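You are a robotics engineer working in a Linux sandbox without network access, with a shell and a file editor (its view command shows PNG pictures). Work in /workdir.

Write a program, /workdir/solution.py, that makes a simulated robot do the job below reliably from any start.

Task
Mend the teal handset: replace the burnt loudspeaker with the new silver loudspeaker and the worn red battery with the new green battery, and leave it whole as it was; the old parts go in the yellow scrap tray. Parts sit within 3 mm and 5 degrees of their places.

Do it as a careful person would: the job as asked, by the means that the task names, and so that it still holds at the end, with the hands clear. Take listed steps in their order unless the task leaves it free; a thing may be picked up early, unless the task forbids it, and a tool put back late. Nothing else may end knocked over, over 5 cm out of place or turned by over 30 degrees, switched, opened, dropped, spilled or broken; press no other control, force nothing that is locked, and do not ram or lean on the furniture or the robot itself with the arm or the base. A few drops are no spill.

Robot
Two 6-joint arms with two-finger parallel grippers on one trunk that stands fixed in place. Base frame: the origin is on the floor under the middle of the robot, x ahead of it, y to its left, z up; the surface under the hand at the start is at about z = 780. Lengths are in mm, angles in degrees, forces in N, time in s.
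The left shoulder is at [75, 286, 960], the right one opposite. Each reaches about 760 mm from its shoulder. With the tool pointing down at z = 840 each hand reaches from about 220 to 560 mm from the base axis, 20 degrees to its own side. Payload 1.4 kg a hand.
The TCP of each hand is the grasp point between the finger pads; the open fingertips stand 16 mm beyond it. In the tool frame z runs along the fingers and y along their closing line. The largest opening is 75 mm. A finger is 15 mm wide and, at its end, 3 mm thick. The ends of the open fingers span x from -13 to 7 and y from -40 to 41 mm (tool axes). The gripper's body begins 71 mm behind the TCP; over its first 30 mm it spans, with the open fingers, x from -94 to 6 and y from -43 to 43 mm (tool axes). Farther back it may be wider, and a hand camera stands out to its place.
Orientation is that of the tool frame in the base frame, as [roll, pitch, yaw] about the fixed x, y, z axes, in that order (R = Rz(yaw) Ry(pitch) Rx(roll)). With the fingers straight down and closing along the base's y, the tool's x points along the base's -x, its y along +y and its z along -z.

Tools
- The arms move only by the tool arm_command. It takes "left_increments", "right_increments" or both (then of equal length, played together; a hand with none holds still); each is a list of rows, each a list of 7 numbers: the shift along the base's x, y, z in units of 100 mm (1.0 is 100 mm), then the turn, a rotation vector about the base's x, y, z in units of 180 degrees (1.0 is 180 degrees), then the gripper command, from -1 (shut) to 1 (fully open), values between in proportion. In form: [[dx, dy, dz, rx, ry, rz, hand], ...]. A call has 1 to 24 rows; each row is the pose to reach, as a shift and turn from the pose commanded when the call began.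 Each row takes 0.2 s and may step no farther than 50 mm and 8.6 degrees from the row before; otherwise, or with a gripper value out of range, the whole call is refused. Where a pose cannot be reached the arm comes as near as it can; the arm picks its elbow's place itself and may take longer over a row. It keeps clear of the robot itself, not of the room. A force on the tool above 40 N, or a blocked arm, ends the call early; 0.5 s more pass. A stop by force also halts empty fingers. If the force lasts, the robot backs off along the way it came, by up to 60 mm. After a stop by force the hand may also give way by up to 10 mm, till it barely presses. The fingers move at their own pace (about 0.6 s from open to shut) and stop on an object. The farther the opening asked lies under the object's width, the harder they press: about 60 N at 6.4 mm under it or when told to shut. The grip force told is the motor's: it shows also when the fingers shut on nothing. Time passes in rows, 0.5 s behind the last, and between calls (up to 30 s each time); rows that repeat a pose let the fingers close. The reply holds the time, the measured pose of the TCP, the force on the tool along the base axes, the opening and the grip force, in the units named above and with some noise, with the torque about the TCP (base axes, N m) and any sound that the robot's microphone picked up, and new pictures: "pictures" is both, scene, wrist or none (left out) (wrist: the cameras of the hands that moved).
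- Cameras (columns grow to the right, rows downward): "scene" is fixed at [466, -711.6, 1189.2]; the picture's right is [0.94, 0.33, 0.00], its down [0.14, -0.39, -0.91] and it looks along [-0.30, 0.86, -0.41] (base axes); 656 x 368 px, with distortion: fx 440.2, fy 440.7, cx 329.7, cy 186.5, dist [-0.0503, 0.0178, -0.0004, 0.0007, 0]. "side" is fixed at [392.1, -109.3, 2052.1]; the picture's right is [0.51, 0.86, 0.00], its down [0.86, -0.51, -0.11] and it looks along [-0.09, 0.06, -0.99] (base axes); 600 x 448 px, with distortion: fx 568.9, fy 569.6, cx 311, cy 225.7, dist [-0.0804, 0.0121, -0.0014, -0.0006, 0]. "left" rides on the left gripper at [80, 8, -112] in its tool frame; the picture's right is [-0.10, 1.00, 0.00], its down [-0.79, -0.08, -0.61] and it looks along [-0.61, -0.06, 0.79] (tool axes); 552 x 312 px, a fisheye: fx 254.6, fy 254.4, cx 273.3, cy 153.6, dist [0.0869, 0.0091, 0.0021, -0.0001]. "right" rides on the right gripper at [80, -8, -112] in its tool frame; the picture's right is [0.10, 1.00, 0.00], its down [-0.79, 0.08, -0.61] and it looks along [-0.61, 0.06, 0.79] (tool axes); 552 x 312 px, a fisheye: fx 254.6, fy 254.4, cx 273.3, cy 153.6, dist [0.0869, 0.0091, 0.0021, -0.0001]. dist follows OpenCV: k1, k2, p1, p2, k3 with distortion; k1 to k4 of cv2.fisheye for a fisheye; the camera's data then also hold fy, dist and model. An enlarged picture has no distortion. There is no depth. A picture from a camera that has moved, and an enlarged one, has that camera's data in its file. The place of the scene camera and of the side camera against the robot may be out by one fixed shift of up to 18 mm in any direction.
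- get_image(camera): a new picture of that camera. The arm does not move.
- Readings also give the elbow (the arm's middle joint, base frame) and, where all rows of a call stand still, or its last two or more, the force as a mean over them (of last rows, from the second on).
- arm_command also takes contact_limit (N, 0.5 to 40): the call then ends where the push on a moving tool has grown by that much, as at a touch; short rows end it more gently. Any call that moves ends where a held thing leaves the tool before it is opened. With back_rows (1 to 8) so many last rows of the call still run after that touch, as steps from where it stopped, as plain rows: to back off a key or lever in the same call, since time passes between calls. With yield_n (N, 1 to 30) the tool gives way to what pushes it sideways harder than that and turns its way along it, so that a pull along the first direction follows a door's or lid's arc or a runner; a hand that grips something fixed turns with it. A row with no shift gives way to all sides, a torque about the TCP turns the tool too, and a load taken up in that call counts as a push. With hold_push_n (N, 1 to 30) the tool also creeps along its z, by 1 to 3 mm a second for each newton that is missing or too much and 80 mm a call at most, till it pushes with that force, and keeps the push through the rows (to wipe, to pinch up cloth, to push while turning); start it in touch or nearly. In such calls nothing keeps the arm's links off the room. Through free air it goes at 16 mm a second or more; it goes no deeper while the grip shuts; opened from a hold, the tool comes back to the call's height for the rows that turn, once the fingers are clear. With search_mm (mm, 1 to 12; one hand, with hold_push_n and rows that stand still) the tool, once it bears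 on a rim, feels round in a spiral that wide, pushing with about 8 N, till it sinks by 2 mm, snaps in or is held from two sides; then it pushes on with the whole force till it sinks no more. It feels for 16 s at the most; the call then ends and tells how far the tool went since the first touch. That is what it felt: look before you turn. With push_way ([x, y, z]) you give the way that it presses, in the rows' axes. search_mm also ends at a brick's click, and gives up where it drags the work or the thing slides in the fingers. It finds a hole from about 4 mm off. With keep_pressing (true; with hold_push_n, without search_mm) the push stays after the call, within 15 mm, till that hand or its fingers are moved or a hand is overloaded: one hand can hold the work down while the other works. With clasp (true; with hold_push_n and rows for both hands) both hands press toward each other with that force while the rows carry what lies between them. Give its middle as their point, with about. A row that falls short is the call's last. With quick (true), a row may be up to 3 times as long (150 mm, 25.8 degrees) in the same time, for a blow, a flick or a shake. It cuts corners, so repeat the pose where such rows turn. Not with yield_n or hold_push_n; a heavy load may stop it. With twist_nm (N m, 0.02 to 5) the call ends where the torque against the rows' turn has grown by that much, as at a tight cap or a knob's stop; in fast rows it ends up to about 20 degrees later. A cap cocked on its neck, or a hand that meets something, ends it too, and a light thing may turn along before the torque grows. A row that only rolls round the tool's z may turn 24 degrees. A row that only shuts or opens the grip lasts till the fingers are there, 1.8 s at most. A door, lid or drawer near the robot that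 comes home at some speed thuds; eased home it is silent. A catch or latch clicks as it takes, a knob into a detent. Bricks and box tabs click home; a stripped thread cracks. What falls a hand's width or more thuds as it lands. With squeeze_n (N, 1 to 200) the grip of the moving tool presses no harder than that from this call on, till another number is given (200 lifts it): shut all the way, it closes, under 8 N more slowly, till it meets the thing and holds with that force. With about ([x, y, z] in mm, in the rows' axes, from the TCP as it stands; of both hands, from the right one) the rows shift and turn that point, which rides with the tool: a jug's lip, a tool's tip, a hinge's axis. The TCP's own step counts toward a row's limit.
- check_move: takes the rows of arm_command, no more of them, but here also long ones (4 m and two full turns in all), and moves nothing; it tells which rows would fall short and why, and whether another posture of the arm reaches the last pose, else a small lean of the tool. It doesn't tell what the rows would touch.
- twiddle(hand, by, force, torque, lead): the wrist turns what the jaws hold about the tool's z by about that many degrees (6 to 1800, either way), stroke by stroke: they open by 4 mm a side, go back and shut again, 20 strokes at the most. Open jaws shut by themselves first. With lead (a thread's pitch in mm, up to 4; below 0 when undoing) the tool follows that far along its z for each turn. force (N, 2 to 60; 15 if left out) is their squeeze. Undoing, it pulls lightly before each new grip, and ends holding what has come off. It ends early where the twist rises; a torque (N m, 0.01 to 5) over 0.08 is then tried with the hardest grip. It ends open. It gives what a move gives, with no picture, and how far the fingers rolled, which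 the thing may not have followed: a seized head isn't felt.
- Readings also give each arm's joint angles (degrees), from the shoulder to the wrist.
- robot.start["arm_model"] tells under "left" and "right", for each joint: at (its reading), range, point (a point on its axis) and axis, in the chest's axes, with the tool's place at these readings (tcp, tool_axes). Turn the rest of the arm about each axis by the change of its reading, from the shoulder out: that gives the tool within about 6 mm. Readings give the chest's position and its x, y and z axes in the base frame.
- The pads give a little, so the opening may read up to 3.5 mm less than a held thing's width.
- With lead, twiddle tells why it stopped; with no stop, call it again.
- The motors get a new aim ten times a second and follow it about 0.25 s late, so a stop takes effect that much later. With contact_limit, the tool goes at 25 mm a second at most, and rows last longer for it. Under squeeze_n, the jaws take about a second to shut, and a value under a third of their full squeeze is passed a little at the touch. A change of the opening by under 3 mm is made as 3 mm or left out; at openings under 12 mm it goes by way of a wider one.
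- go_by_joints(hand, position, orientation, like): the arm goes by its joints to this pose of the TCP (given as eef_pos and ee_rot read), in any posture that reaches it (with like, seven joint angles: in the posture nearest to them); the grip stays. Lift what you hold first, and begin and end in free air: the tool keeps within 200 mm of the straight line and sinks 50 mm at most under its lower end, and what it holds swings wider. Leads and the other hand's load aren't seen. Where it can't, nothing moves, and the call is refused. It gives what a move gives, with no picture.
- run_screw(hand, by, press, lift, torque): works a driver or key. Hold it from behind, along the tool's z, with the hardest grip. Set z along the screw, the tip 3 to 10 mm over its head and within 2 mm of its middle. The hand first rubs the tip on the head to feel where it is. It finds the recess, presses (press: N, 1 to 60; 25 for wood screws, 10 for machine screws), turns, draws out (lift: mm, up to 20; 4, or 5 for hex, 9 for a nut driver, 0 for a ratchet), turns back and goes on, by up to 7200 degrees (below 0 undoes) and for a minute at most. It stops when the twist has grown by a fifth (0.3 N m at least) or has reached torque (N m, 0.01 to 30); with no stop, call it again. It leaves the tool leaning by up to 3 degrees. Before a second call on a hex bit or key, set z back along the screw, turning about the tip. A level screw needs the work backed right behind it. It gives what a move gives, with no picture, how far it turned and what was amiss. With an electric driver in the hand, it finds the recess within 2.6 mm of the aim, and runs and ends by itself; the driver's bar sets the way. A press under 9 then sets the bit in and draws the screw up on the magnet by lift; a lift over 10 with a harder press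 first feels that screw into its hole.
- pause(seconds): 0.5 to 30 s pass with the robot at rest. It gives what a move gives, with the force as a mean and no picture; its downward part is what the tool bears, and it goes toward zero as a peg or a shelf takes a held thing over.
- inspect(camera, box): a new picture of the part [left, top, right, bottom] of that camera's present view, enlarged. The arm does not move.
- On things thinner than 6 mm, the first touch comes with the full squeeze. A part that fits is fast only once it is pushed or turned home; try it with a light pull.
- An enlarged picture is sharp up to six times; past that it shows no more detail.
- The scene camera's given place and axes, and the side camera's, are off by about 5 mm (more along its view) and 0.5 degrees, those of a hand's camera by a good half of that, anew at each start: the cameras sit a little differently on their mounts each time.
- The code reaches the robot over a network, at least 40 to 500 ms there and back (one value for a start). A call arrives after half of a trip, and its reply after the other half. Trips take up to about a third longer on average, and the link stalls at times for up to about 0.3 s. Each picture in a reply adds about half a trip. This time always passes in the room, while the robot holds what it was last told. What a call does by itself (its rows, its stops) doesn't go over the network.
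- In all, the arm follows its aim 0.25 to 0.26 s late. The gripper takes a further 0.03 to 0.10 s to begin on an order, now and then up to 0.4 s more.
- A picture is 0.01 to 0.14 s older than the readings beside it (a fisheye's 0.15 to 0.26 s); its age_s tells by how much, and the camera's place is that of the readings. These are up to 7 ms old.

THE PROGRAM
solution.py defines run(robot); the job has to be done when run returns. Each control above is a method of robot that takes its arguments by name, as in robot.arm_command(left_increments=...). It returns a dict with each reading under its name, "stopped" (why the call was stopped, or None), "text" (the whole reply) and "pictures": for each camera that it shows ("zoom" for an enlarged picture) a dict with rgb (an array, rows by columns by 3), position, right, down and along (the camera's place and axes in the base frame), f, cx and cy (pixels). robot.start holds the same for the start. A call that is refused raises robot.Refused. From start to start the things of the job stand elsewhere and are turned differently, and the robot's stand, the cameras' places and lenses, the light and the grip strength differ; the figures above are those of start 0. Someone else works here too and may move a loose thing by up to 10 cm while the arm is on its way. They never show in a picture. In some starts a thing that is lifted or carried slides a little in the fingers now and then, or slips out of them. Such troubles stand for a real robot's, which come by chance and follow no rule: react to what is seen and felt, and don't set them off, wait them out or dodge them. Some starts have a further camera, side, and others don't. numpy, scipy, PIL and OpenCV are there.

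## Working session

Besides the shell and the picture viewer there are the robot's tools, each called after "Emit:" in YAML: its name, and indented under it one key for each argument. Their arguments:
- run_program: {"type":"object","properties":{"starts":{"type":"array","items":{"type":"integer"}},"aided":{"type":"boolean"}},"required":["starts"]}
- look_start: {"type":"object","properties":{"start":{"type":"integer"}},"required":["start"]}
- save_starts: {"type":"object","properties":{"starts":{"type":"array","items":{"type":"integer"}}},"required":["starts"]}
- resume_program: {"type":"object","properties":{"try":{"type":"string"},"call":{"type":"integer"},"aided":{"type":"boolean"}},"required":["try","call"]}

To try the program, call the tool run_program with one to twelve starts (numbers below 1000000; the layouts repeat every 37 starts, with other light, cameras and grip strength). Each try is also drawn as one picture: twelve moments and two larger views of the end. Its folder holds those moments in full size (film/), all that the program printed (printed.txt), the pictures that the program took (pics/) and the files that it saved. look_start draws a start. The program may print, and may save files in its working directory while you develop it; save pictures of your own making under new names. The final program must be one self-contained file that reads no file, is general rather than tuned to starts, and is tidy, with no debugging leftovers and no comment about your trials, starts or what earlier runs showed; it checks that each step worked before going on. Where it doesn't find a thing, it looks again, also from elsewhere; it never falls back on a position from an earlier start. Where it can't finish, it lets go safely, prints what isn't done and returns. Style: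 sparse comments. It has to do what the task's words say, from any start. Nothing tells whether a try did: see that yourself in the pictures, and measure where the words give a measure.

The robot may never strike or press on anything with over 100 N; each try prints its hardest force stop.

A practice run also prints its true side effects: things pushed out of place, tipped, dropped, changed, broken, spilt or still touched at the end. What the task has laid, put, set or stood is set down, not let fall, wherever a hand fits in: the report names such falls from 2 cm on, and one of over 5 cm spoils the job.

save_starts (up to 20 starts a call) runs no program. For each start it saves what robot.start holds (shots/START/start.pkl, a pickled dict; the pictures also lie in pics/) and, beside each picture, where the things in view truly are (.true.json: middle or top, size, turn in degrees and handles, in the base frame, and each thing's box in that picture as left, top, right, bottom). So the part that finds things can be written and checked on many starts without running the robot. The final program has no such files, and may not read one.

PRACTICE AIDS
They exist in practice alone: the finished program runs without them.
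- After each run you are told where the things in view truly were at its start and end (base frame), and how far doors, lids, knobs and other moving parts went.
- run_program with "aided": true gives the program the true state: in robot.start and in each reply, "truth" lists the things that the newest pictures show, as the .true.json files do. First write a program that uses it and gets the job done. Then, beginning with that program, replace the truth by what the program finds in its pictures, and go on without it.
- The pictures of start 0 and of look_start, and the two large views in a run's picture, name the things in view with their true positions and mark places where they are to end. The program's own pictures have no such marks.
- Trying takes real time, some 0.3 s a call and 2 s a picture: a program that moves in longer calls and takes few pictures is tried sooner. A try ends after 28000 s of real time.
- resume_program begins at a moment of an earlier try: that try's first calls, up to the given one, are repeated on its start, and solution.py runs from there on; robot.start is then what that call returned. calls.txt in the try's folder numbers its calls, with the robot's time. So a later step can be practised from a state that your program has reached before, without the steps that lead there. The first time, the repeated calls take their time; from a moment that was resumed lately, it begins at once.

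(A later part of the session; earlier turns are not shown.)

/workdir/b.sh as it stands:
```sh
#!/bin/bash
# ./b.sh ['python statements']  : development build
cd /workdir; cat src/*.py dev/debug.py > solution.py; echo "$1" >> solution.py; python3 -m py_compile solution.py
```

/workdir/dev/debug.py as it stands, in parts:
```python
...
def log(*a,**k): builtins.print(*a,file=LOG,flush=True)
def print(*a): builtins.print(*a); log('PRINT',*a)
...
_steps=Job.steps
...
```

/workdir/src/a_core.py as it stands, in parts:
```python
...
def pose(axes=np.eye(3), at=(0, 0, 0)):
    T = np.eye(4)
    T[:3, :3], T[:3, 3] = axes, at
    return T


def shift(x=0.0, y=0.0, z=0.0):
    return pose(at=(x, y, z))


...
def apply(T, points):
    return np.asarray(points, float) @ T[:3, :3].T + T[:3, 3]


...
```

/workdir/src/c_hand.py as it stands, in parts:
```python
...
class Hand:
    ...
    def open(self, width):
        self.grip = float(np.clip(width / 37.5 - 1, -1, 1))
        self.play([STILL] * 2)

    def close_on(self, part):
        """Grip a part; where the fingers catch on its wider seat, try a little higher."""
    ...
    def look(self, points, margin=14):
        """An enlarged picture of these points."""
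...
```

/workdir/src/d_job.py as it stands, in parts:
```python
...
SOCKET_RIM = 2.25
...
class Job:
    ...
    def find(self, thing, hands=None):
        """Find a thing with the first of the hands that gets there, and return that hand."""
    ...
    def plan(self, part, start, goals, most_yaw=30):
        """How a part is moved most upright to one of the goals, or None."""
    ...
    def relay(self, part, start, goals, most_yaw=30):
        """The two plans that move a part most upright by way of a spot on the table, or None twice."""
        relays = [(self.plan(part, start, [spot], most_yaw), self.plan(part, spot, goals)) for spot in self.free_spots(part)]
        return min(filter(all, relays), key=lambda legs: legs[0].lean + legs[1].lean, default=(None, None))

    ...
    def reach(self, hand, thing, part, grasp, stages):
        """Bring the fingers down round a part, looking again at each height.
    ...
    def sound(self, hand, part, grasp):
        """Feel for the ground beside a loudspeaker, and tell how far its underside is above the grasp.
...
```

View /tmp/m.jpg

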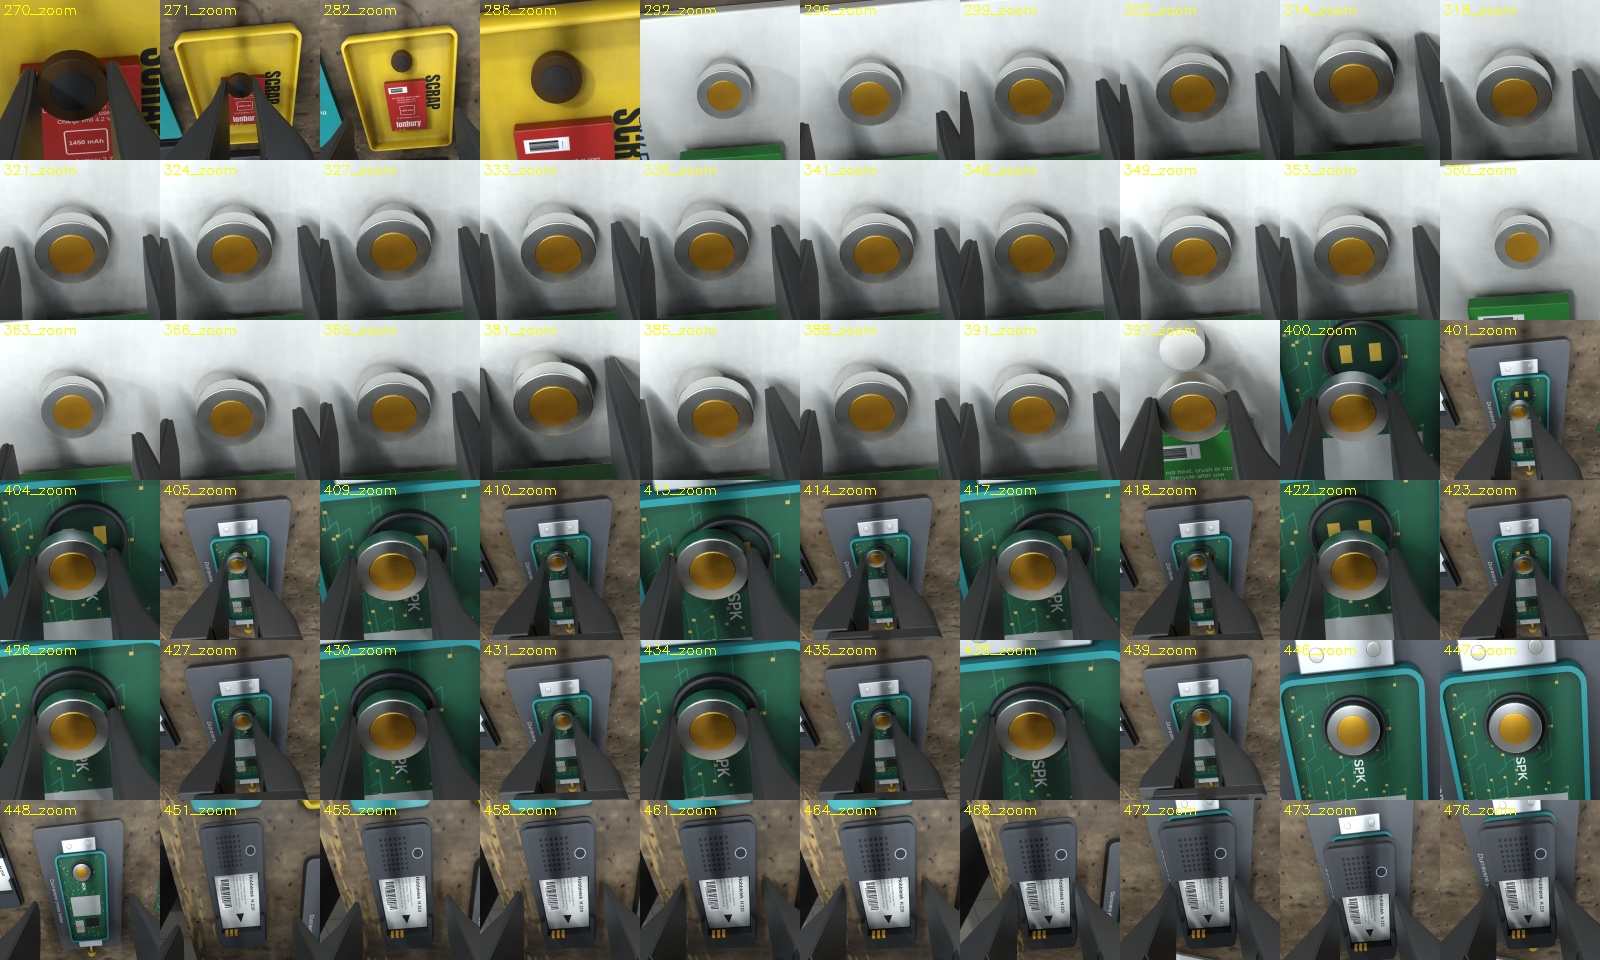

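View /tmp/m2.jpg

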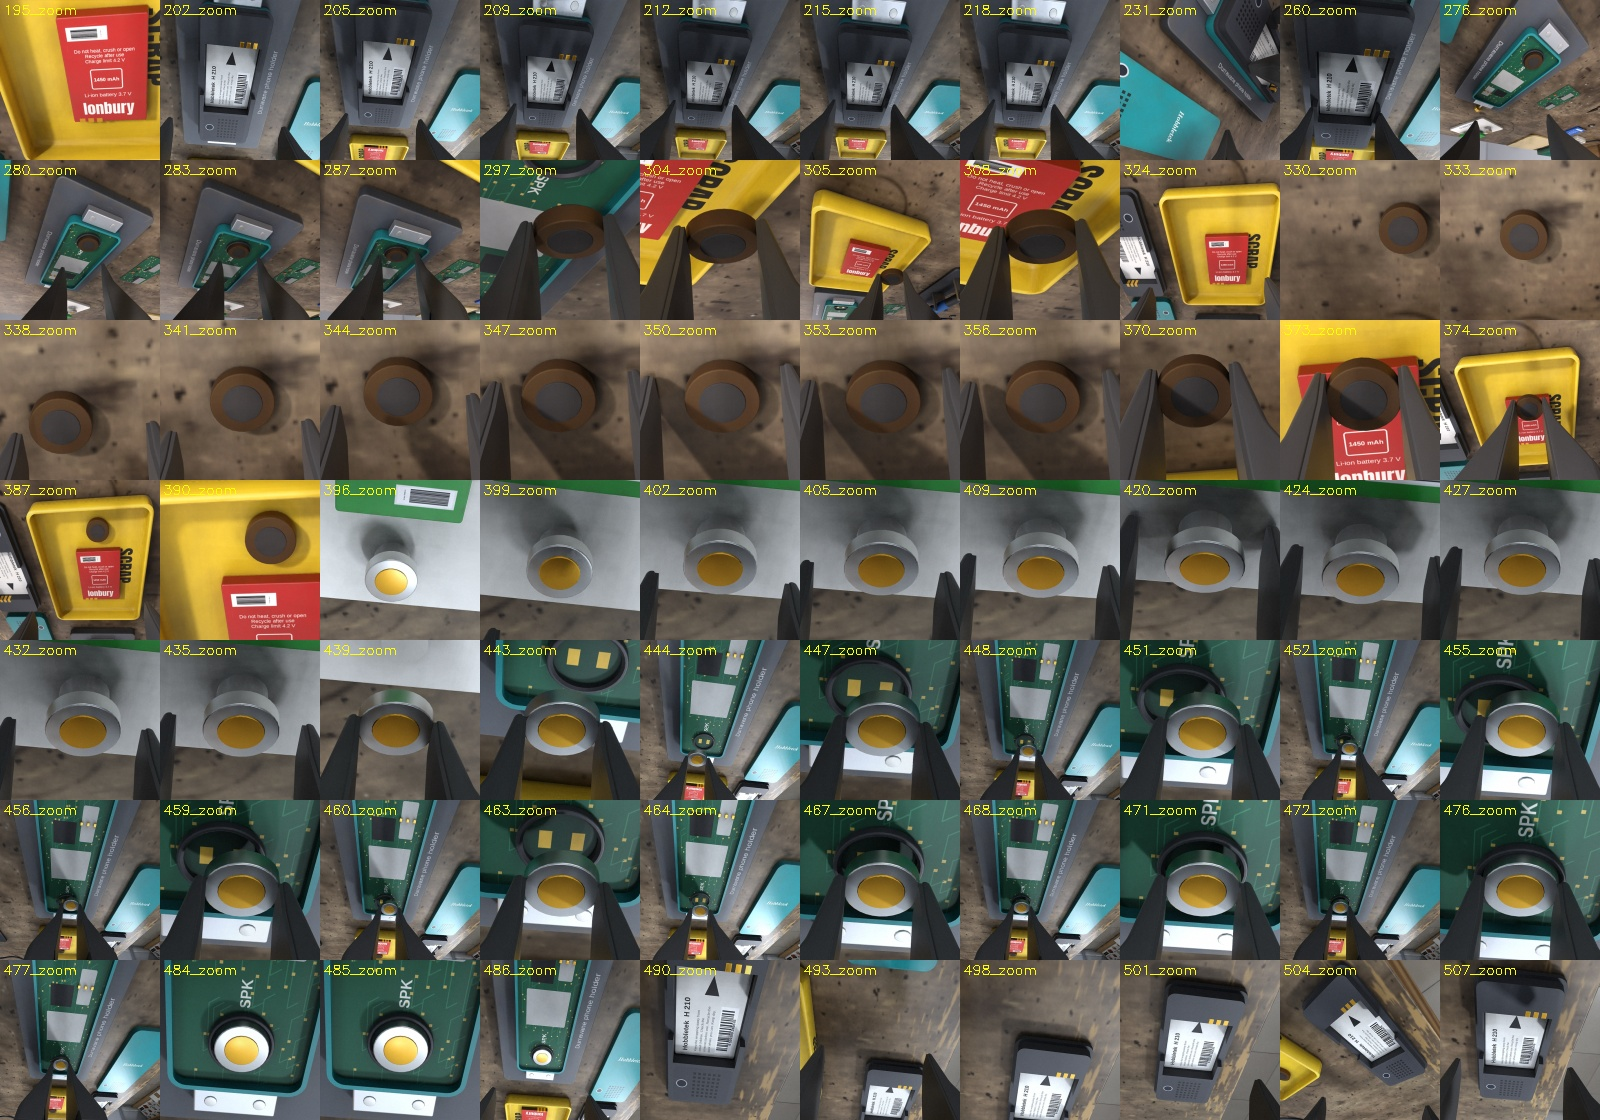

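```bash
cd /workdir && python3 - <<'E'
import glob,os
for s,a,b in ((66,396,490),(67,292,451)):
    calls=[l.split() for l in open(f'runs/070_start{s}/calls.txt') if l[0].isdigit()]
    ins=[int(c[0]) for c in calls if c[-1]=='inspect']
    pics=sorted(int(os.path.basename(f)[:3]) for f in glob.glob(f'runs/070_start{s}/pics/*_zoom.png'))
    print(s,len(ins),len(pics),' '.join(f'{p}:{c}' for p,c in zip(pics,ins) if a<=p<=b))
E
cp solution.py /tmp/final_070.py
cat > solution.py <<'E'
def run(robot):
    r = robot.get_image(camera='right'); t = r.get('truth') or []
    r = robot.get_image(camera='left'); t += r.get('truth') or []
    print([(x['centre'], x['yaw'], x['tilt']) for x in t if x['name'].startswith('silver')])
E
```

```text
66 170 170 396:351 399:354 402:357 405:360 409:364 420:374 424:378 427:381 432:386 435:389 439:393 443:396 444:397 447:400 448:401 451:404 452:405 455:408 456:409 459:412 460:413 463:416 464:417 467:420 468:421 471:424 472:425 476:428 477:429 484:436 485:437 486:438 490:442
67 160 160 292:256 296:260 299:263 302:266 314:277 318:281 321:284 324:287 327:290 333:295 336:298 341:303 346:308 349:311 353:314 360:321 363:324 366:327 369:330 381:341 385:345 388:348 391:351 397:356 400:359 401:360 404:363 405:364 409:368 410:369 413:372 414:373 417:376 418:377 422:380 423:381 426:384 427:385 430:388 431:389 434:392 435:393 438:396 439:397 446:404 447:405 448:406 451:409
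```

Emit:
resume_program:
  try: "070_start66"
  call: 393
  aided: true

```text
start 66: the program ran to its end; ended at 545 s after 2 calls; force stops 0; side effects: good speaker is still touched; picture: runs/071_start66/film.png
truly, at the start (base frame, mm): silver loudspeaker middle [580.0, -281.0, 797.0], turned -109.0 degrees; green battery middle [561.0, -336.0, 797.0], turned -109.0 degrees; teal handset middle [510.0, -100.0, 797.0], turned -90.0 degrees; inner frame middle [510.0, -100.0, 805.0], turned -90.0 degrees; teal cover middle [510.0, -100.0, 809.0], turned -90.0 degrees; yellow scrap tray top [505.0, 90.0, 784.0], turned -90.0 degrees; yellow scrap tray middle [505.0, 90.0, 790.0], turned -90.0 degrees; steel phone holder middle [510.0, -100.0, 789.0], turned -90.0 degrees; soldering iron middle [665.0, 26.0, 811.0], turned 0.0 degrees; speaker board middle [625.0, -100.0, 781.0], turned -90.0 degrees; spares block middle [563.0, -313.0, 787.0], turned -109.0 degrees; iron rest middle [665.0, 35.0, 800.0], turned -90.0 degrees
truly, at the end (base frame, mm): silver loudspeaker middle [582.0, -281.0, 826.0], turned -117.0 degrees; green battery middle [561.0, -336.0, 797.0], turned -109.0 degrees; teal handset middle [508.0, -101.0, 797.0], turned -90.0 degrees; inner frame middle [406.0, 94.0, 786.0], turned -90.0 degrees; teal cover middle [405.0, -44.0, 784.0], turned -90.0 degrees; worn red battery middle [510.0, 82.0, 787.0], turned -90.0 degrees; yellow scrap tray top [505.0, 90.0, 784.0], turned -90.0 degrees; spares block middle [563.0, -313.0, 787.0], turned -109.0 degrees; speaker board middle [625.0, -100.0, 781.0], turned -90.0 degrees; steel phone holder middle [508.0, -101.0, 789.0], turned -90.0 degrees; yellow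 cloth middle [811.0, -334.0, 783.0], its own corners [[730.0, -262.0, 787.0], [740.0, -409.0, 783.0], [887.0, -404.0, 784.0], [874.0, -261.0, 783.0]], 100% lying open; spare battery middle [822.0, -175.0, 782.0], turned 94.0 degrees; new speaker middle [825.0, -115.0, 782.0], turned -90.0 degrees; iron rest middle [665.0, 35.0, 800.0], turned -90.0 degrees; battery charger middle [910.0, -230.0, 789.0], turned -90.0 degrees; soldering iron middle [665.0, 26.0, 811.0], turned 0.0 degrees
truly, parts that move: station heat knob turns from -120 (shut) to 120 (open) degrees: -120 at the start, -120 to -120 on the way, -120 at the end; top drawer slides from 0 (shut) to 273 (open) mm: 0 at the start, 0 to 0 on the way, 0 at the end
[([582.0, -281.0, 826.0], -117.0, 0), ([582.0, -281.0, 826.0], -117.0, 0)]
```

Emit:
resume_program:
  try: "070_start67"
  call: 356
  aided: true

```text
start 67: the program ran to its end; ended at 379 s after 2 calls; force stops 0; side effects: good speaker is still touched; picture: runs/072_start67/film.png
truly, at the start (base frame, mm): silver loudspeaker middle [379.0, -69.0, 797.0], turned -115.0 degrees; green battery middle [354.0, -121.0, 797.0], turned -115.0 degrees; teal handset middle [410.0, 100.0, 797.0], turned -90.0 degrees; inner frame middle [410.0, 100.0, 805.0], turned -90.0 degrees; teal cover middle [410.0, 100.0, 809.0], turned -90.0 degrees; yellow scrap tray top [405.0, 290.0, 784.0], turned -90.0 degrees; yellow scrap tray middle [405.0, 290.0, 790.0], turned -90.0 degrees; steel phone holder middle [410.0, 100.0, 789.0], turned -90.0 degrees; soldering iron middle [565.0, 226.0, 811.0], turned 0.0 degrees; iron rest middle [565.0, 235.0, 800.0], turned -90.0 degrees; speaker board middle [525.0, 100.0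, 781.0], turned -90.0 degrees; spares block middle [358.0, -99.0, 787.0], turned -115.0 degrees; brass wool middle [675.0, 200.0, 794.0]; brass wool pot middle [675.0, 200.0, 795.0], turned -90.0 degrees; iron cord middle [552.0, 498.0, 786.0]; screw dish middle [695.0, 300.0, 787.0], turned -90.0 degrees
truly, at the end (base frame, mm): silver loudspeaker middle [381.0, -71.0, 823.0], turned -126.0 degrees; green battery middle [354.0, -121.0, 797.0], turned -115.0 degrees; teal handset middle [410.0, 99.0, 797.0], turned -90.0 degrees; inner frame middle [301.0, 159.0, 786.0], turned -90.0 degrees; teal cover middle [301.0, 293.0, 784.0], turned -90.0 degrees; spares block middle [358.0, -99.0, 787.0], turned -115.0 degrees; steel phone holder middle [410.0, 99.0, 789.0], turned -90.0 degrees; speaker board middle [525.0, 100.0, 781.0], turned -90.0 degrees; yellow cloth middle [711.0, -134.0, 783.0], its own corners [[630.0, -62.0, 787.0], [640.0, -209.0, 783.0], [787.0, -204.0, 784.0], [774.0, -61.0, 783.0]], 100% lying open; spare battery middle [722.0, 25.0, 782.0], turned 94.0 degrees; iron rest middle [565.0, 235.0, 800.0], turned -90.0 degrees; soldering iron middle [565.0, 226.0, 811.0], turned 0.0 degrees; yellow scrap tray middle [405.0, 290.0, 790.0], turned -90.0 degrees; new speaker middle [725.0, 85.0, 782.0], turned -90.0 degrees; brass wool middle [675.0, 200.0, 794.0]; brass wool pot middle [675.0, 200.0, 795.0], turned -90.0 degrees
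[([381.0, -71.0, 823.0], -126.0, 0), ([381.0, -71.0, 823.0], -126.0, 0)]
```

```bash
cd /workdir && cat > dev/spin.py <<'E'

def true_yaw(hand,part):
    hand.look(apply(part.pose,part.solid)); t=TRUTH['silver loudspeaker']; return t['yaw']
def spin_test(self):
    part=self.silver; plan=self.plan(part,part.pose,[self.handset.pose]) or self.relay(part,part.pose,[self.handset.pose])[0]; hand=plan.hand
    self.find(part,[hand]); hand.grip=part.spread/37.5-1
    grasp=hand.grasp(plan.y,part.grip[1],plan.lean,plan.yaw)
    y0=true_yaw(hand,part)
    grasp=shift(z=self.sound(hand,part,grasp)+SOCKET_RIM)@grasp
    for k in range(NGRIPS):
        self.reach(hand,part,part,grasp,[(0,1.5,.65)])
        y1=true_yaw(hand,part); p1=hand.pose; off=(inv(part.pose@grasp)@p1)[:3,3]
        CLOSE(hand,part,k)
        y2=true_yaw(hand,part); p2=hand.pose; dz=(inv(part.pose)@hand.pose-grasp)[2,3]; op=hand.opening; F=hand.force
        OPEN(hand,part,k)
        y3=true_yaw(hand,part); p3=hand.pose
        log('SPIN',hand.side[0],'L%d'%plan.lean,'k%d'%k,'off',np.round(off,1),'closemove',np.round((inv(p1)@p2)[:3,3],1),'dz %.1f op %.1f'%(dz,op),'openmove',np.round((inv(p2)@p3)[:3,3],1),'| reach %+d close %+d open %+d'%(y1-y0,y2-y1,y3-y2)); y0=y3
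def CLOSE(hand,part,k): hand.close_on(part)
def OPEN(hand,part,k): hand.open(part.spread)
NGRIPS=6
def steps(self): return _steps(self)[:4]+[('spin',lambda: spin_test(self))]
Job.steps=steps
E
./b.sh "TRIES=2"; cat dev/spin.py >> solution.py; python3 -m py_compile solution.py
```

```text
(no output)
```

Emit:
run_program:
  starts: [66,67,69,34]
  aided: true

```text
start 66: the program ran to its end; ended at 210 s after 177 calls; force stops 0; side effects: none; picture: runs/073_start66/film.png
truly, at the start (base frame, mm): silver loudspeaker middle [580.0, -281.0, 797.0], turned -109.0 degrees; green battery middle [561.0, -336.0, 797.0], turned -109.0 degrees; teal handset middle [510.0, -100.0, 797.0], turned -90.0 degrees; inner frame middle [510.0, -100.0, 805.0], turned -90.0 degrees; teal cover middle [510.0, -100.0, 809.0], turned -90.0 degrees; yellow scrap tray top [505.0, 90.0, 784.0], turned -90.0 degrees; yellow scrap tray middle [505.0, 90.0, 790.0], turned -90.0 degrees; steel phone holder middle [510.0, -100.0, 789.0], turned -90.0 degrees; soldering iron middle [665.0, 26.0, 811.0], turned 0.0 degrees; speaker board middle [625.0, -100.0, 781.0], turned -90.0 degrees; spares block middle [563.0, -313.0, 787.0], turned -109.0 degrees; iron rest middle [665.0, 35.0, 800.0], turned -90.0 degrees
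truly, at the end (base frame, mm): silver loudspeaker middle [581.0, -281.0, 797.0], turned -110.0 degrees; green battery middle [561.0, -336.0, 797.0], turned -109.0 degrees; teal handset middle [510.0, -100.0, 797.0], turned -90.0 degrees; inner frame middle [510.0, -100.0, 805.0], turned -90.0 degrees; teal cover middle [510.0, -100.0, 809.0], turned -90.0 degrees; yellow scrap tray top [505.0, 90.0, 784.0], turned -90.0 degrees; spares block middle [563.0, -313.0, 787.0], turned -109.0 degrees
truly, parts that move: station heat knob turns from -120 (shut) to 120 (open) degrees: -120 at the start, -120 to -120 on the way, -120 at the end
The handset is mended and the old parts are in the scrap tray.

start 67: the program ran to its end; ended at 144 s after 160 calls; force stops 0; side effects: none; picture: runs/073_start67/film.png
truly, at the start (base frame, mm): silver loudspeaker middle [379.0, -69.0, 797.0], turned -115.0 degrees; green battery middle [354.0, -121.0, 797.0], turned -115.0 degrees; teal handset middle [410.0, 100.0, 797.0], turned -90.0 degrees; inner frame middle [410.0, 100.0, 805.0], turned -90.0 degrees; teal cover middle [410.0, 100.0, 809.0], turned -90.0 degrees; yellow scrap tray top [405.0, 290.0, 784.0], turned -90.0 degrees; yellow scrap tray middle [405.0, 290.0, 790.0], turned -90.0 degrees; steel phone holder middle [410.0, 100.0, 789.0], turned -90.0 degrees; soldering iron middle [565.0, 226.0, 811.0], turned 0.0 degrees; iron rest middle [565.0, 235.0, 800.0], turned -90.0 degrees; speaker board middle [525.0, 100.0, 781.0], turned -90.0 degrees; spares block middle [358.0, -99.0, 787.0], turned -115.0 degrees; brass wool middle [675.0, 200.0, 794.0]; brass wool pot middle [675.0, 200.0, 795.0], turned -90.0 degrees;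 iron cord middle [552.0, 498.0, 786.0]; screw dish middle [695.0, 300.0, 787.0], turned -90.0 degrees
truly, at the end (base frame, mm): silver loudspeaker middle [380.0, -68.0, 797.0], turned -115.0 degrees; green battery middle [354.0, -121.0, 797.0], turned -115.0 degrees; teal handset middle [410.0, 100.0, 797.0], turned -90.0 degrees; inner frame middle [410.0, 100.0, 805.0], turned -90.0 degrees; teal cover middle [410.0, 100.0, 809.0], turned -90.0 degrees; yellow scrap tray top [405.0, 290.0, 784.0], turned -90.0 degrees; yellow scrap tray middle [405.0, 290.0, 790.0], turned -90.0 degrees; iron cord middle [552.0, 498.0, 786.0]; soldering iron middle [565.0, 226.0, 811.0], turned 0.0 degrees; SIM adapter middle [632.0, 523.0, 781.0], turned 4.0 degrees; iron rest middle [565.0, 235.0, 800.0], turned -90.0 degrees; spares block middle [358.0, -99.0, 787.0], turned -115.0 degrees; steel phone holder middle [410.0, 100.0, 789.0], turned -90.0 degrees
The handset is mended and the old parts are in the scrap tray.

start 69: the program ran to its end; ended at 138 s after 146 calls; force stops 0; side effects: none; picture: runs/073_start69/film.png
truly, at the start (base frame, mm): silver loudspeaker middle [474.0, -175.0, 797.0], turned -125.0 degrees; green battery middle [440.0, -222.0, 797.0], turned -125.0 degrees; teal handset middle [460.0, 0.0, 797.0], turned -90.0 degrees; inner frame middle [460.0, 0.0, 805.0], turned -90.0 degrees; teal cover middle [460.0, 0.0, 809.0], turned -90.0 degrees; yellow scrap tray top [455.0, 190.0, 784.0], turned -90.0 degrees; spares block middle [448.0, -201.0, 787.0], turned -125.0 degrees; steel phone holder middle [460.0, 0.0, 789.0], turned -90.0 degrees; yellow scrap tray middle [455.0, 190.0, 790.0], turned -90.0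 degrees; speaker board middle [575.0, 0.0, 781.0], turned -90.0 degrees; soldering iron middle [615.0, 126.0, 811.0], turned 0.0 degrees; iron rest middle [615.0, 135.0, 800.0], turned -90.0 degrees
truly, at the end (base frame, mm): silver loudspeaker middle [477.0, -176.0, 797.0], turned -125.0 degrees; green battery middle [441.0, -222.0, 797.0], turned -125.0 degrees; teal handset middle [460.0, 0.0, 797.0], turned -90.0 degrees; inner frame middle [460.0, 0.0, 805.0], turned -90.0 degrees; teal cover middle [460.0, 0.0, 809.0], turned -90.0 degrees; yellow scrap tray top [455.0, 190.0, 784.0], turned -90.0 degrees; spares block middle [448.0, -201.0, 787.0], turned -125.0 degrees; iron cord middle [602.0, 398.0, 786.0]; yellow scrap tray middle [455.0, 190.0, 790.0], turned -90.0 degrees
The handset is mended and the old parts are in the scrap tray.

start 34: the program ran to its end; ended at 240 s after 206 calls; force stops 0; side effects: none; picture: runs/073_start34/film.png
truly, at the start (base frame, mm): silver loudspeaker middle [506.0, -89.0, 797.0], turned -91.0 degrees; green battery middle [504.0, -147.0, 797.0], turned -91.0 degrees; teal handset middle [460.0, 100.0, 797.0], turned -90.0 degrees; inner frame middle [460.0, 100.0, 805.0], turned -90.0 degrees; teal cover middle [460.0, 100.0, 809.0], turned -90.0 degrees; yellow scrap tray top [455.0, 290.0, 784.0], turned -90.0 degrees; steel phone holder middle [460.0, 100.0, 789.0], turned -90.0 degrees; yellow scrap tray middle [455.0, 290.0, 790.0], turned -90.0 degrees; speaker board middle [575.0, 100.0, 781.0], turned -90.0 degrees; soldering iron middle [615.0, 226.0, 811.0], turned 0.0 degrees; iron rest middle [615.0, 235.0, 800.0], turned -90.0 degrees; spares block middle [499.0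, -125.0, 787.0], turned -91.0 degrees
truly, at the end (base frame, mm): silver loudspeaker middle [505.0, -107.0, 794.0], turned -86.0 degrees; green battery middle [513.0, -157.0, 797.0], turned -92.0 degrees; teal handset middle [460.0, 100.0, 797.0], turned -90.0 degrees; inner frame middle [460.0, 100.0, 805.0], turned -90.0 degrees; teal cover middle [460.0, 100.0, 809.0], turned -90.0 degrees; yellow scrap tray top [455.0, 290.0, 784.0], turned -90.0 degrees; yellow scrap tray middle [455.0, 290.0, 790.0], turned -90.0 degrees; iron cord middle [602.0, 498.0, 786.0]; soldering iron middle [615.0, 226.0, 811.0], turned 0.0 degrees; steel phone holder middle [460.0, 100.0, 789.0], turned -90.0 degrees
truly, parts that move: station heat knob turns from -120 (shut) to 120 (open) degrees: -120 at the start, -120 to -120 on the way, -120 at the end
Trouble: the grip on the silver loudspeaker was not right.
Trouble: the silver loudspeaker is not where it was.
Not done: spin.
```

```bash
cd /workdir && for d in $(ls -d runs/* | tail -4); do echo $d; grep -h "SPIN\|Trouble\|Error" $d/log.txt; done
```

```text
runs/073_start34
PRINT Trouble: the grip on the silver loudspeaker was not right.
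SPIN l L32 k0 off [ 1.3 -0.4 -0.2] closemove [0.  0.4 0.3] dz -0.8 op 18.5 openmove [0.3 0.1 0.3] | reach +0 close +0 open +0
SPIN l L32 k1 off [-1.  -0.7 -0. ] closemove [-0.1  0.1 -0.4] dz 0.9 op 18.5 openmove [-0.5  0.3  0.1] | reach +0 close +0 open +0
SPIN l L32 k2 off [ 1.5 -0.1  0.1] closemove [-1.5  0.  -0.6] dz 0.4 op 18.5 openmove [ 0.   0.1 -0. ] | reach +0 close +0 open +6
PRINT Trouble: the silver loudspeaker is not where it was.
runs/073_start66
SPIN r L12 k0 off [-0.6 -0.5 -0.4] closemove [0.4 1.4 1.3] dz -0.9 op 18.6 openmove [ 0.1 -0.  -0. ] | reach +0 close +0 open +0
SPIN r L12 k1 off [ 0.8  0.3 -0.2] closemove [-0.  -0.1 -0.3] dz 0.3 op 18.6 openmove [ 0.   0.1 -0. ] | reach +0 close +0 open +0
SPIN r L12 k2 off [0.7 0.4 0.4] closemove [-0.2 -0.9 -0.9] dz 0.4 op 18.6 openmove [ 0.3 -0.1 -0.2] | reach +0 close -1 open +0
SPIN r L12 k3 off [ 0.3 -0.7 -0.4] closemove [ 0.1 -0.2 -0.4] dz 0.7 op 18.6 openmove [1.3 2.1 2.2] | reach +0 close +0 open +0
SPIN r L12 k4 off [ 0.7 -0.1 -0.1] closemove [-0.8 -0.6 -0.5] dz 0.6 op 18.6 openmove [0.7 0.4 0.3] | reach +0 close +0 open +0
SPIN r L12 k5 off [-0.  -0.4 -0.1] closemove [-0.3 -0.2  0.2] dz 0.0 op 18.6 openmove [0.5 0.3 0.8] | reach +0 close +0 open +0
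runs/073_start67
SPIN l L2 k0 off [-1.1  0.4 -0.2] closemove [-0.5  0.1 -0.4] dz 0.7 op 18.6 openmove [ 1.  -1.2  1. ] | reach +0 close +0 open +0
SPIN l L2 k1 off [-1.1 -0.7 -0. ] closemove [ 0.4 -0.1  0.2] dz -0.1 op 18.6 openmove [-0.2 -0.  -0.2] | reach +0 close +0 open +0
SPIN l L2 k2 off [ 1.2 -0.9  0.5] closemove [-0.3  1.1 -0.4] dz -0.2 op 18.6 openmove [-0.3 -0.  -0. ] | reach +0 close +0 open +0
SPIN l L2 k3 off [ 0.6  0.9 -0.3] closemove [ 1.1 -0.9  0.7] dz -0.5 op 18.6 openmove [-0.4  0.8 -0.3] | reach +0 close +0 open +0
SPIN l L2 k4 off [0.6 0.8 0.2] closemove [ 0.5 -0.4  0.3] dz -0.5 op 18.6 openmove [ 0.  0. -0.] | reach +0 close +0 open +0
SPIN l L2 k5 off [ 0.3  0.7 -0.5] closemove [-0.5 -0.5 -0.2] dz 0.7 op 18.6 openmove [-0.2 -0.2  0.3] | reach +0 close +0 open +0
runs/073_start69
SPIN r L16 k0 off [0.  0.6 0.3] closemove [-1.3 -0.9 -0.6] dz 0.7 op 18.5 openmove [0.9 1.1 0.4] | reach +0 close +0 open +0
SPIN r L16 k1 off [-0.2 -0.2 -0. ] closemove [0.8 1.1 0.8] dz -0.9 op 18.5 openmove [-0.9 -0.6 -0.8] | reach +0 close +0 open +0
SPIN r L16 k2 off [ 0.1  0.2 -0.4] closemove [ 1.1  0.2 -0.1] dz 0.1 op 18.5 openmove [-0.1  0.2  0.1] | reach +0 close +0 open +0
SPIN r L16 k3 off [-0.2 -0.3 -0.5] closemove [1.  0.5 1. ] dz -0.7 op 18.5 openmove [-0.1  0.2  0. ] | reach +0 close +0 open +0
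SPIN r L16 k4 off [-0.4 -0.2 -0.3] closemove [0.8 0.3 0.1] dz 0.1 op 18.5 openmove [-0.  0. -0.] | reach +0 close +0 open +0
SPIN r L16 k5 off [0.5 0.7 0.1] closemove [-0.6 -0.2 -0.1] dz 0.0 op 18.5 openmove [-0.1  0.1  0. ] | reach +0 close +0 open +0
```

```bash
cd /workdir && awk '/^STEP 4 /,0' runs/073_start34/log.txt | grep -v pause | cut -c1-150 | sed 's/silver_loudspeaker/sv/; s/^ *//' | head -112
```

```text
STEP 4 call 51
* let_go c51
* find c51 silver loudspeaker 
c52 l t70 n11 [  28.  -369.4   -0.2] -> [479.4 -78.6 103.9] F [-3.9  4.4 -1.3] op 75.1 q63/35 L34
see v12 c55 l sv 1.00 56 at [ 501.97 -101.89   25.73] [-2.97  1.08 -0.78] moved [  0.74 -12.79  14.21]
* sound c56
c57 l t75 n3 [ 15.3 -24.1 -29.2] -> [ 495.9 -104.7   76.6] F [-5.2  4.6  0.1] op 32.6 q48/39 L35
see v14 c59 l sv 1.00 56 at [502.03 -96.92  24.35] [-2.23  1.17 -0.78] moved [ 0.02  5.03 -1.12]
c60 l t78 n2 [ -0.6   3.9 -21.4] -> [ 495.2 -101.9   55.8] F [-1.4  1.9  1. ] op 32.6 q49/38 L33
see v15 c62 l sv 1.00 56 at [502.27 -96.49  23.85] [-2.19  1.12 -0.78] moved [ 0.24  0.46 -0.48]
c63 l t81 n1 [ 0.   0.8 -7.3] -> [ 494.3 -100.8   45.8] F [ 3.3 -4.1 -0.3] op 32.6 q51/36 L33
see v16 c65 l sv 0.98 55 at [502.91 -96.89  24.39] [-2.51  1.12 -0.78] moved [ 0.64 -0.41  0.53]
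c66 l t84 n1 [ 1.  -0.   0.9] -> [ 495.4 -100.3   46.9] F [ 5.5 -4.5 -1.2] op 32.6 q52/35 L34
see v17 c69 l sv 1.00 56 at [503.05 -96.48  24.59] [-2.57  1.07 -0.78] moved [0.12 0.4  0.23]
c70 l t88 n3 [ 0.   0.  -2.5] -> [ 495.1 -100.2   45.2] F [-2.6  3.  -0.1] op 32.6 q52/35 L34
c71 l t90 n3 [ 0.   0.  -2.5] -> [ 495.8 -100.9   43.1] F [-2.7  3.3  0. ] op 32.6 q52/34 L34
c72 l t91 n3 [ 0.   0.  -2.5] -> [ 495.9 -100.7   40.9] F [ 1.4 -0.1  0. ] op 32.6 q53/34 L34
c73 l t92 n3 [ 0.   0.  -2.5] -> [ 495.8 -100.5   38.4] F [-1.6  1.  -0.8] op 32.6 q53/34 L34
c74 l t94 n3 [ 0.   0.  -2.5] -> [ 495.8 -100.8   34. ] F [ 0.9 -1.7  2.4] op 32.6 q53/33 L34
c75 l t95 n3 [ 0.   0.  -2.5] -> [ 495.9 -100.9   33.7] F [ 1.5 -1.7  3.4] op 32.6 q54/32 L34
c76 l t96 n3 [ 0.   0.  -2.5] -> [ 496.  -100.6   33.5] F [ 2.2 -2.5  4.6] op 32.6 q54/32 L34
c77 l t98 n3 [ 0.   0.  -2.5] -> [ 495.7 -101.3   33. ] F [-3.5  3.8  6.3] op 32.6 q54/32 L34
c78 l t99 n3 [ 0.   0.  -2.5] -> [ 496.6 -101.4   32.3] F [-1.7  1.9  7.4] op 32.6 q54/32 L34
c79 l t101 n3 [ 0.   0.  -2.5] -> [ 498.  -103.2   32.1] F [-3.4  3.4  8.1] op 32.6 q54/31 L35
c80 l t102 n3 [ 0.   0.  -2.5] -> [ 498.7 -103.8   31.6] F [-1.7  2.2 11. ] op 32.6 q54/31 L35
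see v18 c82 l sv 0.96 54 at [506.4  -99.74  20.77] [-2.36  1.24 -0.79] moved [ 3.46 -3.04 -3.9 ]
c83 l t106 n6 [-0.  -0.  27.5] -> [ 495.9 -101.8   47.8] F [-1.2  0.  -1.9] op 32.6 q52/35 L34
SOUNDED silver loudspeaker left 2.30
c84 l t107 n2 [ 3.4 -1.5 -6. ] -> [ 500.7 -104.    44.1] F [-5.8  4.4  0.7] op 32.6 q48/37 L34
see v19 c86 l sv 1.00 56 at [ 506.07 -100.64   23.21] [-2.53  1.27 -0.78] moved [-0.37 -1.01  2.39]
c87 l t110 n1 [-1.9 -0.1 -0.1] -> [ 496.9 -102.3   39.8] F [ 4.2 -3.7 -0.9] op 32.6 q49/37 L33
see v20 c89 l sv 0.98 55 at [ 506.08 -101.51   24.68] [-2.5   1.   -0.78] moved [-0.01 -0.94  1.43]
c90 l t113 n2 [ 2.  -2.8  6.1] -> [ 499.2 -105.2   46.5] F [ 6.  -4.  -1.7] op 32.6 q49/36 L34
see v21 c93 l sv 0.98 55 at [ 505.51 -102.17   24.72] [-2.58  1.03 -0.78] moved [-0.56 -0.66  0.  ]
c95 l t119 n3 [0. 0. 0.] -> [ 500.8 -106.    49. ] F [ 5.1 -4.1  1.2] op 0.0 q49/36 L34
c96 l t120 n2 [0. 0. 0.] -> [ 499.9 -105.4   47.1] F [-0.6  0.6 -0.8] op 32.9 q50/35 L34
PRINT Trouble: the grip on the silver loudspeaker was not right.
* let_go c96
c97 l t122 n2 [ 0.9 -0.3 43.9] -> [ 500.  -106.    88.4] F [-5.2  4.7 -0.9] op 32.9 q43/43 L35
* find c99 silver loudspeaker 
c100 l t126 n3 [-15.5  12.8  13.5] -> [483.7 -94.2 103. ] F [ 2.1 -2.6 -0.3] op 75.1 q60/34 L36
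see v23 c103 l sv 1.00 56 at [ 501.76 -109.88   25.9 ] [-3.16  1.05 -0.77] moved [-3.66 -7.81  0.77]
* sound c104
c105 l t131 n3 [ 11.  -18.1 -28.7] -> [ 494.9 -112.9   78.6] F [ 4.2 -2.6  0.1] op 45.9 q51/36 L37
see v25 c108 l sv 1.00 56 at [ 502.46 -103.77   25.24] [-2.26  1.04 -0.78] moved [ 0.62  6.15 -0.32]
c109 l t135 n2 [  0.6   4.5 -20. ] -> [ 496.2 -106.2   57. ] F [-5.8  4.   0.5] op 32.9 q53/33 L36
see v26 c111 l sv 1.00 56 at [ 503.53 -101.58   24.36] [-2.2   0.97 -0.78] moved [ 1.06  2.24 -0.77]
c112 l t138 n1 [ 0.6  1.9 -7.8] -> [ 496.3 -105.7   50. ] F [-0.7 -1.3 -0.7] op 32.9 q54/32 L36
see v27 c114 l sv 1.00 56 at [ 504.05 -101.65   23.93] [-2.45  1.1  -0.78] moved [ 0.53 -0.05 -0.43]
c115 l t141 n3 [ 0.   0.  -2.5] -> [ 497.1 -103.3   46.1] F [ 2.8 -0.9 -0.7] op 32.9 q55/31 L35
c116 l t142 n3 [ 0.   0.  -2.5] -> [ 496.5 -103.8   43.8] F [-2.8  2.1  0.5] op 32.9 q55/31 L35
c117 l t144 n3 [ 0.   0.  -2.5] -> [ 497.2 -103.7   40.6] F [ 1.1 -0.4  0.9] op 32.9 q55/31 L35
c118 l t145 n3 [ 0.   0.  -2.5] -> [ 497.2 -104.4   38.4] F [-3.   1.9 -0.1] op 32.9 q55/30 L35
c119 l t147 n3 [ 0.   0.  -2.5] -> [ 496.6 -104.3   36.7] F [-1.2  1.9  0.8] op 32.9 q56/30 L35
c120 l t148 n3 [ 0.   0.  -2.5] -> [ 497.  -104.6   34.5] F [-1.   0.9  1.1] op 32.9 q56/29 L36
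c121 l t149 n3 [ 0.   0.  -2.5] -> [ 497.1 -104.3   34. ] F [ 2.  -2.1  5. ] op 32.9 q56/29 L36
c122 l t151 n3 [ 0.   0.  -2.5] -> [ 497.7 -104.7   33.1] F [-6.1  3.9  4.6] op 32.9 q57/28 L36
c123 l t152 n3 [ 0.   0.  -2.5] -> [ 498.9 -106.3   33.1] F [-0.2 -0.2  6.9] op 32.9 q57/28 L36
c124 l t154 n3 [ 0.   0.  -2.5] -> [ 499.2 -106.5   32.5] F [-1.4  0.3  8.9] op 32.9 q57/28 L37
c125 l t155 n3 [ 0.   0.  -2.5] -> [ 500.8 -109.1   32.1] F [-3.2  3.   9.9] op 32.9 q57/26 L37
see v28 c127 l sv 0.96 54 at [ 508.61 -108.13   21.63] [-2.34  1.18 -0.78] moved [ 4.69 -6.32 -2.48]
c128 l t159 n6 [-0.  -0.  27.5] -> [ 496.9 -104.7   47.2] F [-0.5 -0.3 -1.5] op 32.9 q54/32 L36
SOUNDED silver loudspeaker left 2.08
c129 l t160 n3 [ 4.3 -6.5 -4.6] -> [ 502.5 -110.9   45.4] F [-4.1  4.3 -1. ] op 32.9 q50/33 L36
see v29 c131 l sv 1.00 56 at [ 507.4  -109.36   24.39] [-2.56  1.05 -0.78] moved [-1.25 -1.35  2.68]
c132 l t163 n1 [-2.5 -1.4 -0.3] -> [ 498.5 -111.    43.1] F [-5.1  5.1  0. ] op 32.9 q51/33 L35
see v30 c135 l sv 1.00 56 at [ 507.31 -109.63   24.29] [-2.47  1.04 -0.78] moved [-0.08 -0.27 -0.11]
c137 l t168 n3 [0. 0. 0.] -> [ 499.3 -111.8   44.4] F [ 0.1 -0.1  1. ] op 18.5 q51/33 L36
c140 l t172 n2 [0. 0. 0.] -> [ 499.3 -111.7   44. ] F [ 0.5 -0.8 -0.1] op 32.6 q51/33 L36
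SPIN l L32 k0 off [ 1.3 -0.4 -0.2] closemove [0.  0.4 0.3] dz -0.8 op 18.5 openmove [0.3 0.1 0.3] | reach +0 close +0 open +0
c143 l t174 n1 [ 0.4 -0.5  0.2] -> [ 499.3 -111.7   43.9] F [ 2.5 -0.5 -0.9] op 32.6 q51/33 L36
see v34 c145 l sv 1.00 56 at [ 506.63 -110.5    24.45] [-2.58  1.09 -0.78] moved [-0.66 -0.88  0.11]
c146 l t177 n1 [-0.5 -1.2  0.6] -> [ 499.8 -113.3   46.2] F [-4.9  6.1  0.3] op 32.6 q50/33 L36
see v35 c148 l sv 1.00 56 at [ 506.1  -110.73   24.16] [-2.6   1.13 -0.78] moved [-0.53 -0.23 -0.3 ]
c149 l t180 n1 [-0.6 -0.1 -0.7] -> [ 497.8 -112.4   42.9] F [ 3.6 -2.4 -0.6] op 32.6 q51/33 L35
see v36 c151 l sv 0.96 54 at [ 506.21 -110.7    24.91] [-2.59  1.01 -0.78] moved [ 0.1  -0.01  0.74]
c152 l t182 n1 [ 0.4 -0.5  1.6] -> [ 498.7 -114.8   46.2] F [ 5.3 -4.9 -1.1] op 32.6 q50/33 L36
see v37 c155 l sv 0.96 54 at [ 506.29 -111.08   24.83] [-2.62  1.04 -0.78] moved [ 0.08 -0.37 -0.09]
c156 l t186 n1 [ 0.6 -0.4  0.7] -> [ 499.6 -115.6   47.1] F [-4.   3.9  0.3] op 32.6 q50/33 L36
see v38 c158 l sv 1.00 56 at [ 506.01 -110.42   24.15] [-2.58  1.09 -0.78] moved [-0.28  0.68 -0.66]
c159 l t189 n1 [-0.5  1.2 -1.2] -> [ 497.8 -113.1   42.7] F [ 3.1 -3.8 -0.4] op 32.6 q51/33 L35
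see v39 c161 l sv 1.00 56 at [ 507.2  -109.76   25.18] [-2.51  0.94 -0.78] moved [1.17 0.64 1.08]
c162 l t192 n1 [1.4 0.5 1.9] -> [ 500.  -112.8   45.7] F [-5.   4.   0.1] op 32.6 q50/33 L36
see v40 c164 l sv 1.00 56 at [ 507.76 -108.89   24.57] [-2.62  1.12 -0.78] moved [ 0.55  0.9  -0.56]
c166 l t196 n3 [0. 0. 0.] -> [ 500.1 -112.8   46.5] F [ 0.7 -0.7  0.2] op 18.5 q50/33 L36
c169 l t199 n2 [0. 0. 0.] -> [ 500.5 -112.9   46.7] F [-2.3  1.7 -0.7] op 32.6 q50/33 L36
SPIN l L32 k1 off [-1.  -0.7 -0. ] closemove [-0.1  0.1 -0.4] dz 0.9 op 18.5 openmove [-0.5  0.3  0.1] | reach +0 close +0 open +0
c172 l t202 n1 [ 0.5  0.9 -0.6] -> [ 499.  -111.1   44.2] F [ 6.2 -5.4 -0.6] op 32.6 q51/33 L36
see v44 c174 l sv 0.98 55 at [ 506.58 -109.5    25.03] [-2.67  1.07 -0.78] moved [-1.19 -0.64  0.4 ]
c175 l t205 n1 [-0.7 -0.9  1. ] -> [ 500.3 -113.4   47.9] F [-3.8  3.6 -0.8] op 32.6 q50/33 L36
see v45 c177 l sv 1.00 56 at [ 505.83 -109.97   24.01] [-2.58  1.07 -0.78] moved [-0.72 -0.44 -1.05]
c178 l t208 n1 [-1.2 -0.2 -1.7] -> [ 498.1 -113.1   44.6] F [ 6.3 -5.6 -1.5] op 32.6 q51/33 L36
see v46 c181 l sv 1.00 56 at [ 505.3  -111.43   25.06] [-2.56  1.02 -0.78] moved [-0.52 -1.51  0.97]
c182 l t212 n1 [-0.2 -1.6  1.6] -> [ 498.2 -114.6   46.9] F [-2.3  1.1  0.4] op 32.6 q51/33 L36
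see v47 c184 l sv 1.00 56 at [ 504.46 -111.17   24.66] [-2.6   1.13 -0.78] moved [-0.84  0.26 -0.4 ]
c185 l t214 n1 [-1.   0.3 -0.7] -> [ 498.3 -114.5   46.8] F [ 0.5 -0.6 -0.7] op 32.6 q51/33 L36
see v48 c187 l sv 1.00 56 at [ 504.58 -111.3    24.55] [-2.59  1.12 -0.78] moved [ 0.12 -0.12 -0.11]
c188 l t217 n1 [-0.3 -0.  -0.5] -> [ 496.7 -113.8   43.9] F [-2.4  2.  -1.6] op 32.6 q51/33 L36
see v49 c191 l sv 1.00 56 at [ 504.81 -111.97   24.69] [-2.58  1.05 -0.78] moved [ 0.23 -0.67  0.11]
c193 l t223 n3 [0. 0. 0.] -> [ 497.2 -114.7   45.9] F [-1.9  1.7  0.7] op 18.5 q50/33 L36
c196 l t226 n2 [0. 0. 0.] -> [ 497.3 -114.7   46. ] F [ 0.2 -0.4  0.4] op 32.6 q50/33 L36
SPIN l L32 k2 off [ 1.5 -0.1  0.1] closemove [-1.5  0.  -0.6] dz 0.4 op 18.5 openmove [ 0.   0.1 -0. ] | reach +0 close +0 open +6
c199 l t228 n1 [ 0.4 -0.8  0.4] -> [ 497.3 -114.7   46. ] F [ 0.9  0.1 -0.4] op 32.6 q50/33 L36
see v53 c201 l sv 0.18 10 at [ 501.24 -105.04   26.78] [-2.64  0.45 -0.76] moved [-3.71  6.78  2.33]
see v53 c201 l sv 0.44 32 at [ 492.53 -104.54   30.56] [ 3.14 -3.19 -0.79] moved [-12.48   7.     6.11]
see v53 c201 l sv 0.18 10 at [ 501.24 -105.04   26.78] [  0.71   4.13 179.19] moved [ 3.71 -6.78  2.33]
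see v53 c201 l sv 0.12 7 at [ 497.27 -111.8    17.7 ] [-2.27 32.99 -1.48] moved [-2.42  0.38 -9.93]
see v53 c201 l sv 0.98 55 at [ 499.48 -117.97   20.83] [ 19.67 -26.7    6.12] moved [-6.74 -5.88 -0.8 ]
PRINT Trouble: the silver loudspeaker is not where it was.
STEP 5 call 201
* let_go c201
c202 l t232 n2 [-0.1  0.2 43.8] -> [ 496.9 -114.7   88.7] F [-5.8  5.5 -0.8] op 32.6 q44/42 L36
```

```bash
cd /workdir && cat > solution.py <<'E'
def run(robot):
    r = robot.get_image(camera='right'); t = r.get('truth') or []
    r = robot.get_image(camera='left'); t += r.get('truth') or []
    print([(x['centre'], x['yaw'], x['tilt']) for x in t if x['name'].startswith('silver')])
E
sed -n 372,394p runs/070_start66/calls.txt | tr '\n' ';'
```

```text
372 519.4 s arm_command;373 520.7 s pause;374 521.0 s inspect;375 523.0 s arm_command;376 524.1 s arm_command;377 525.4 s pause;378 525.7 s inspect;379 527.2 s arm_command;380 528.5 s pause;381 528.8 s inspect;382 531.0 s arm_command;383 532.5 s arm_command;384 533.5 s arm_command;385 534.8 s pause;386 535.1 s inspect;387 536.4 s arm_command;388 537.7 s pause;389 538.0 s inspect;390 540.2 s arm_command;391 541.9 s arm_command;392 543.2 s pause;393 543.5 s inspect;394 547.0 s arm_command;
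```

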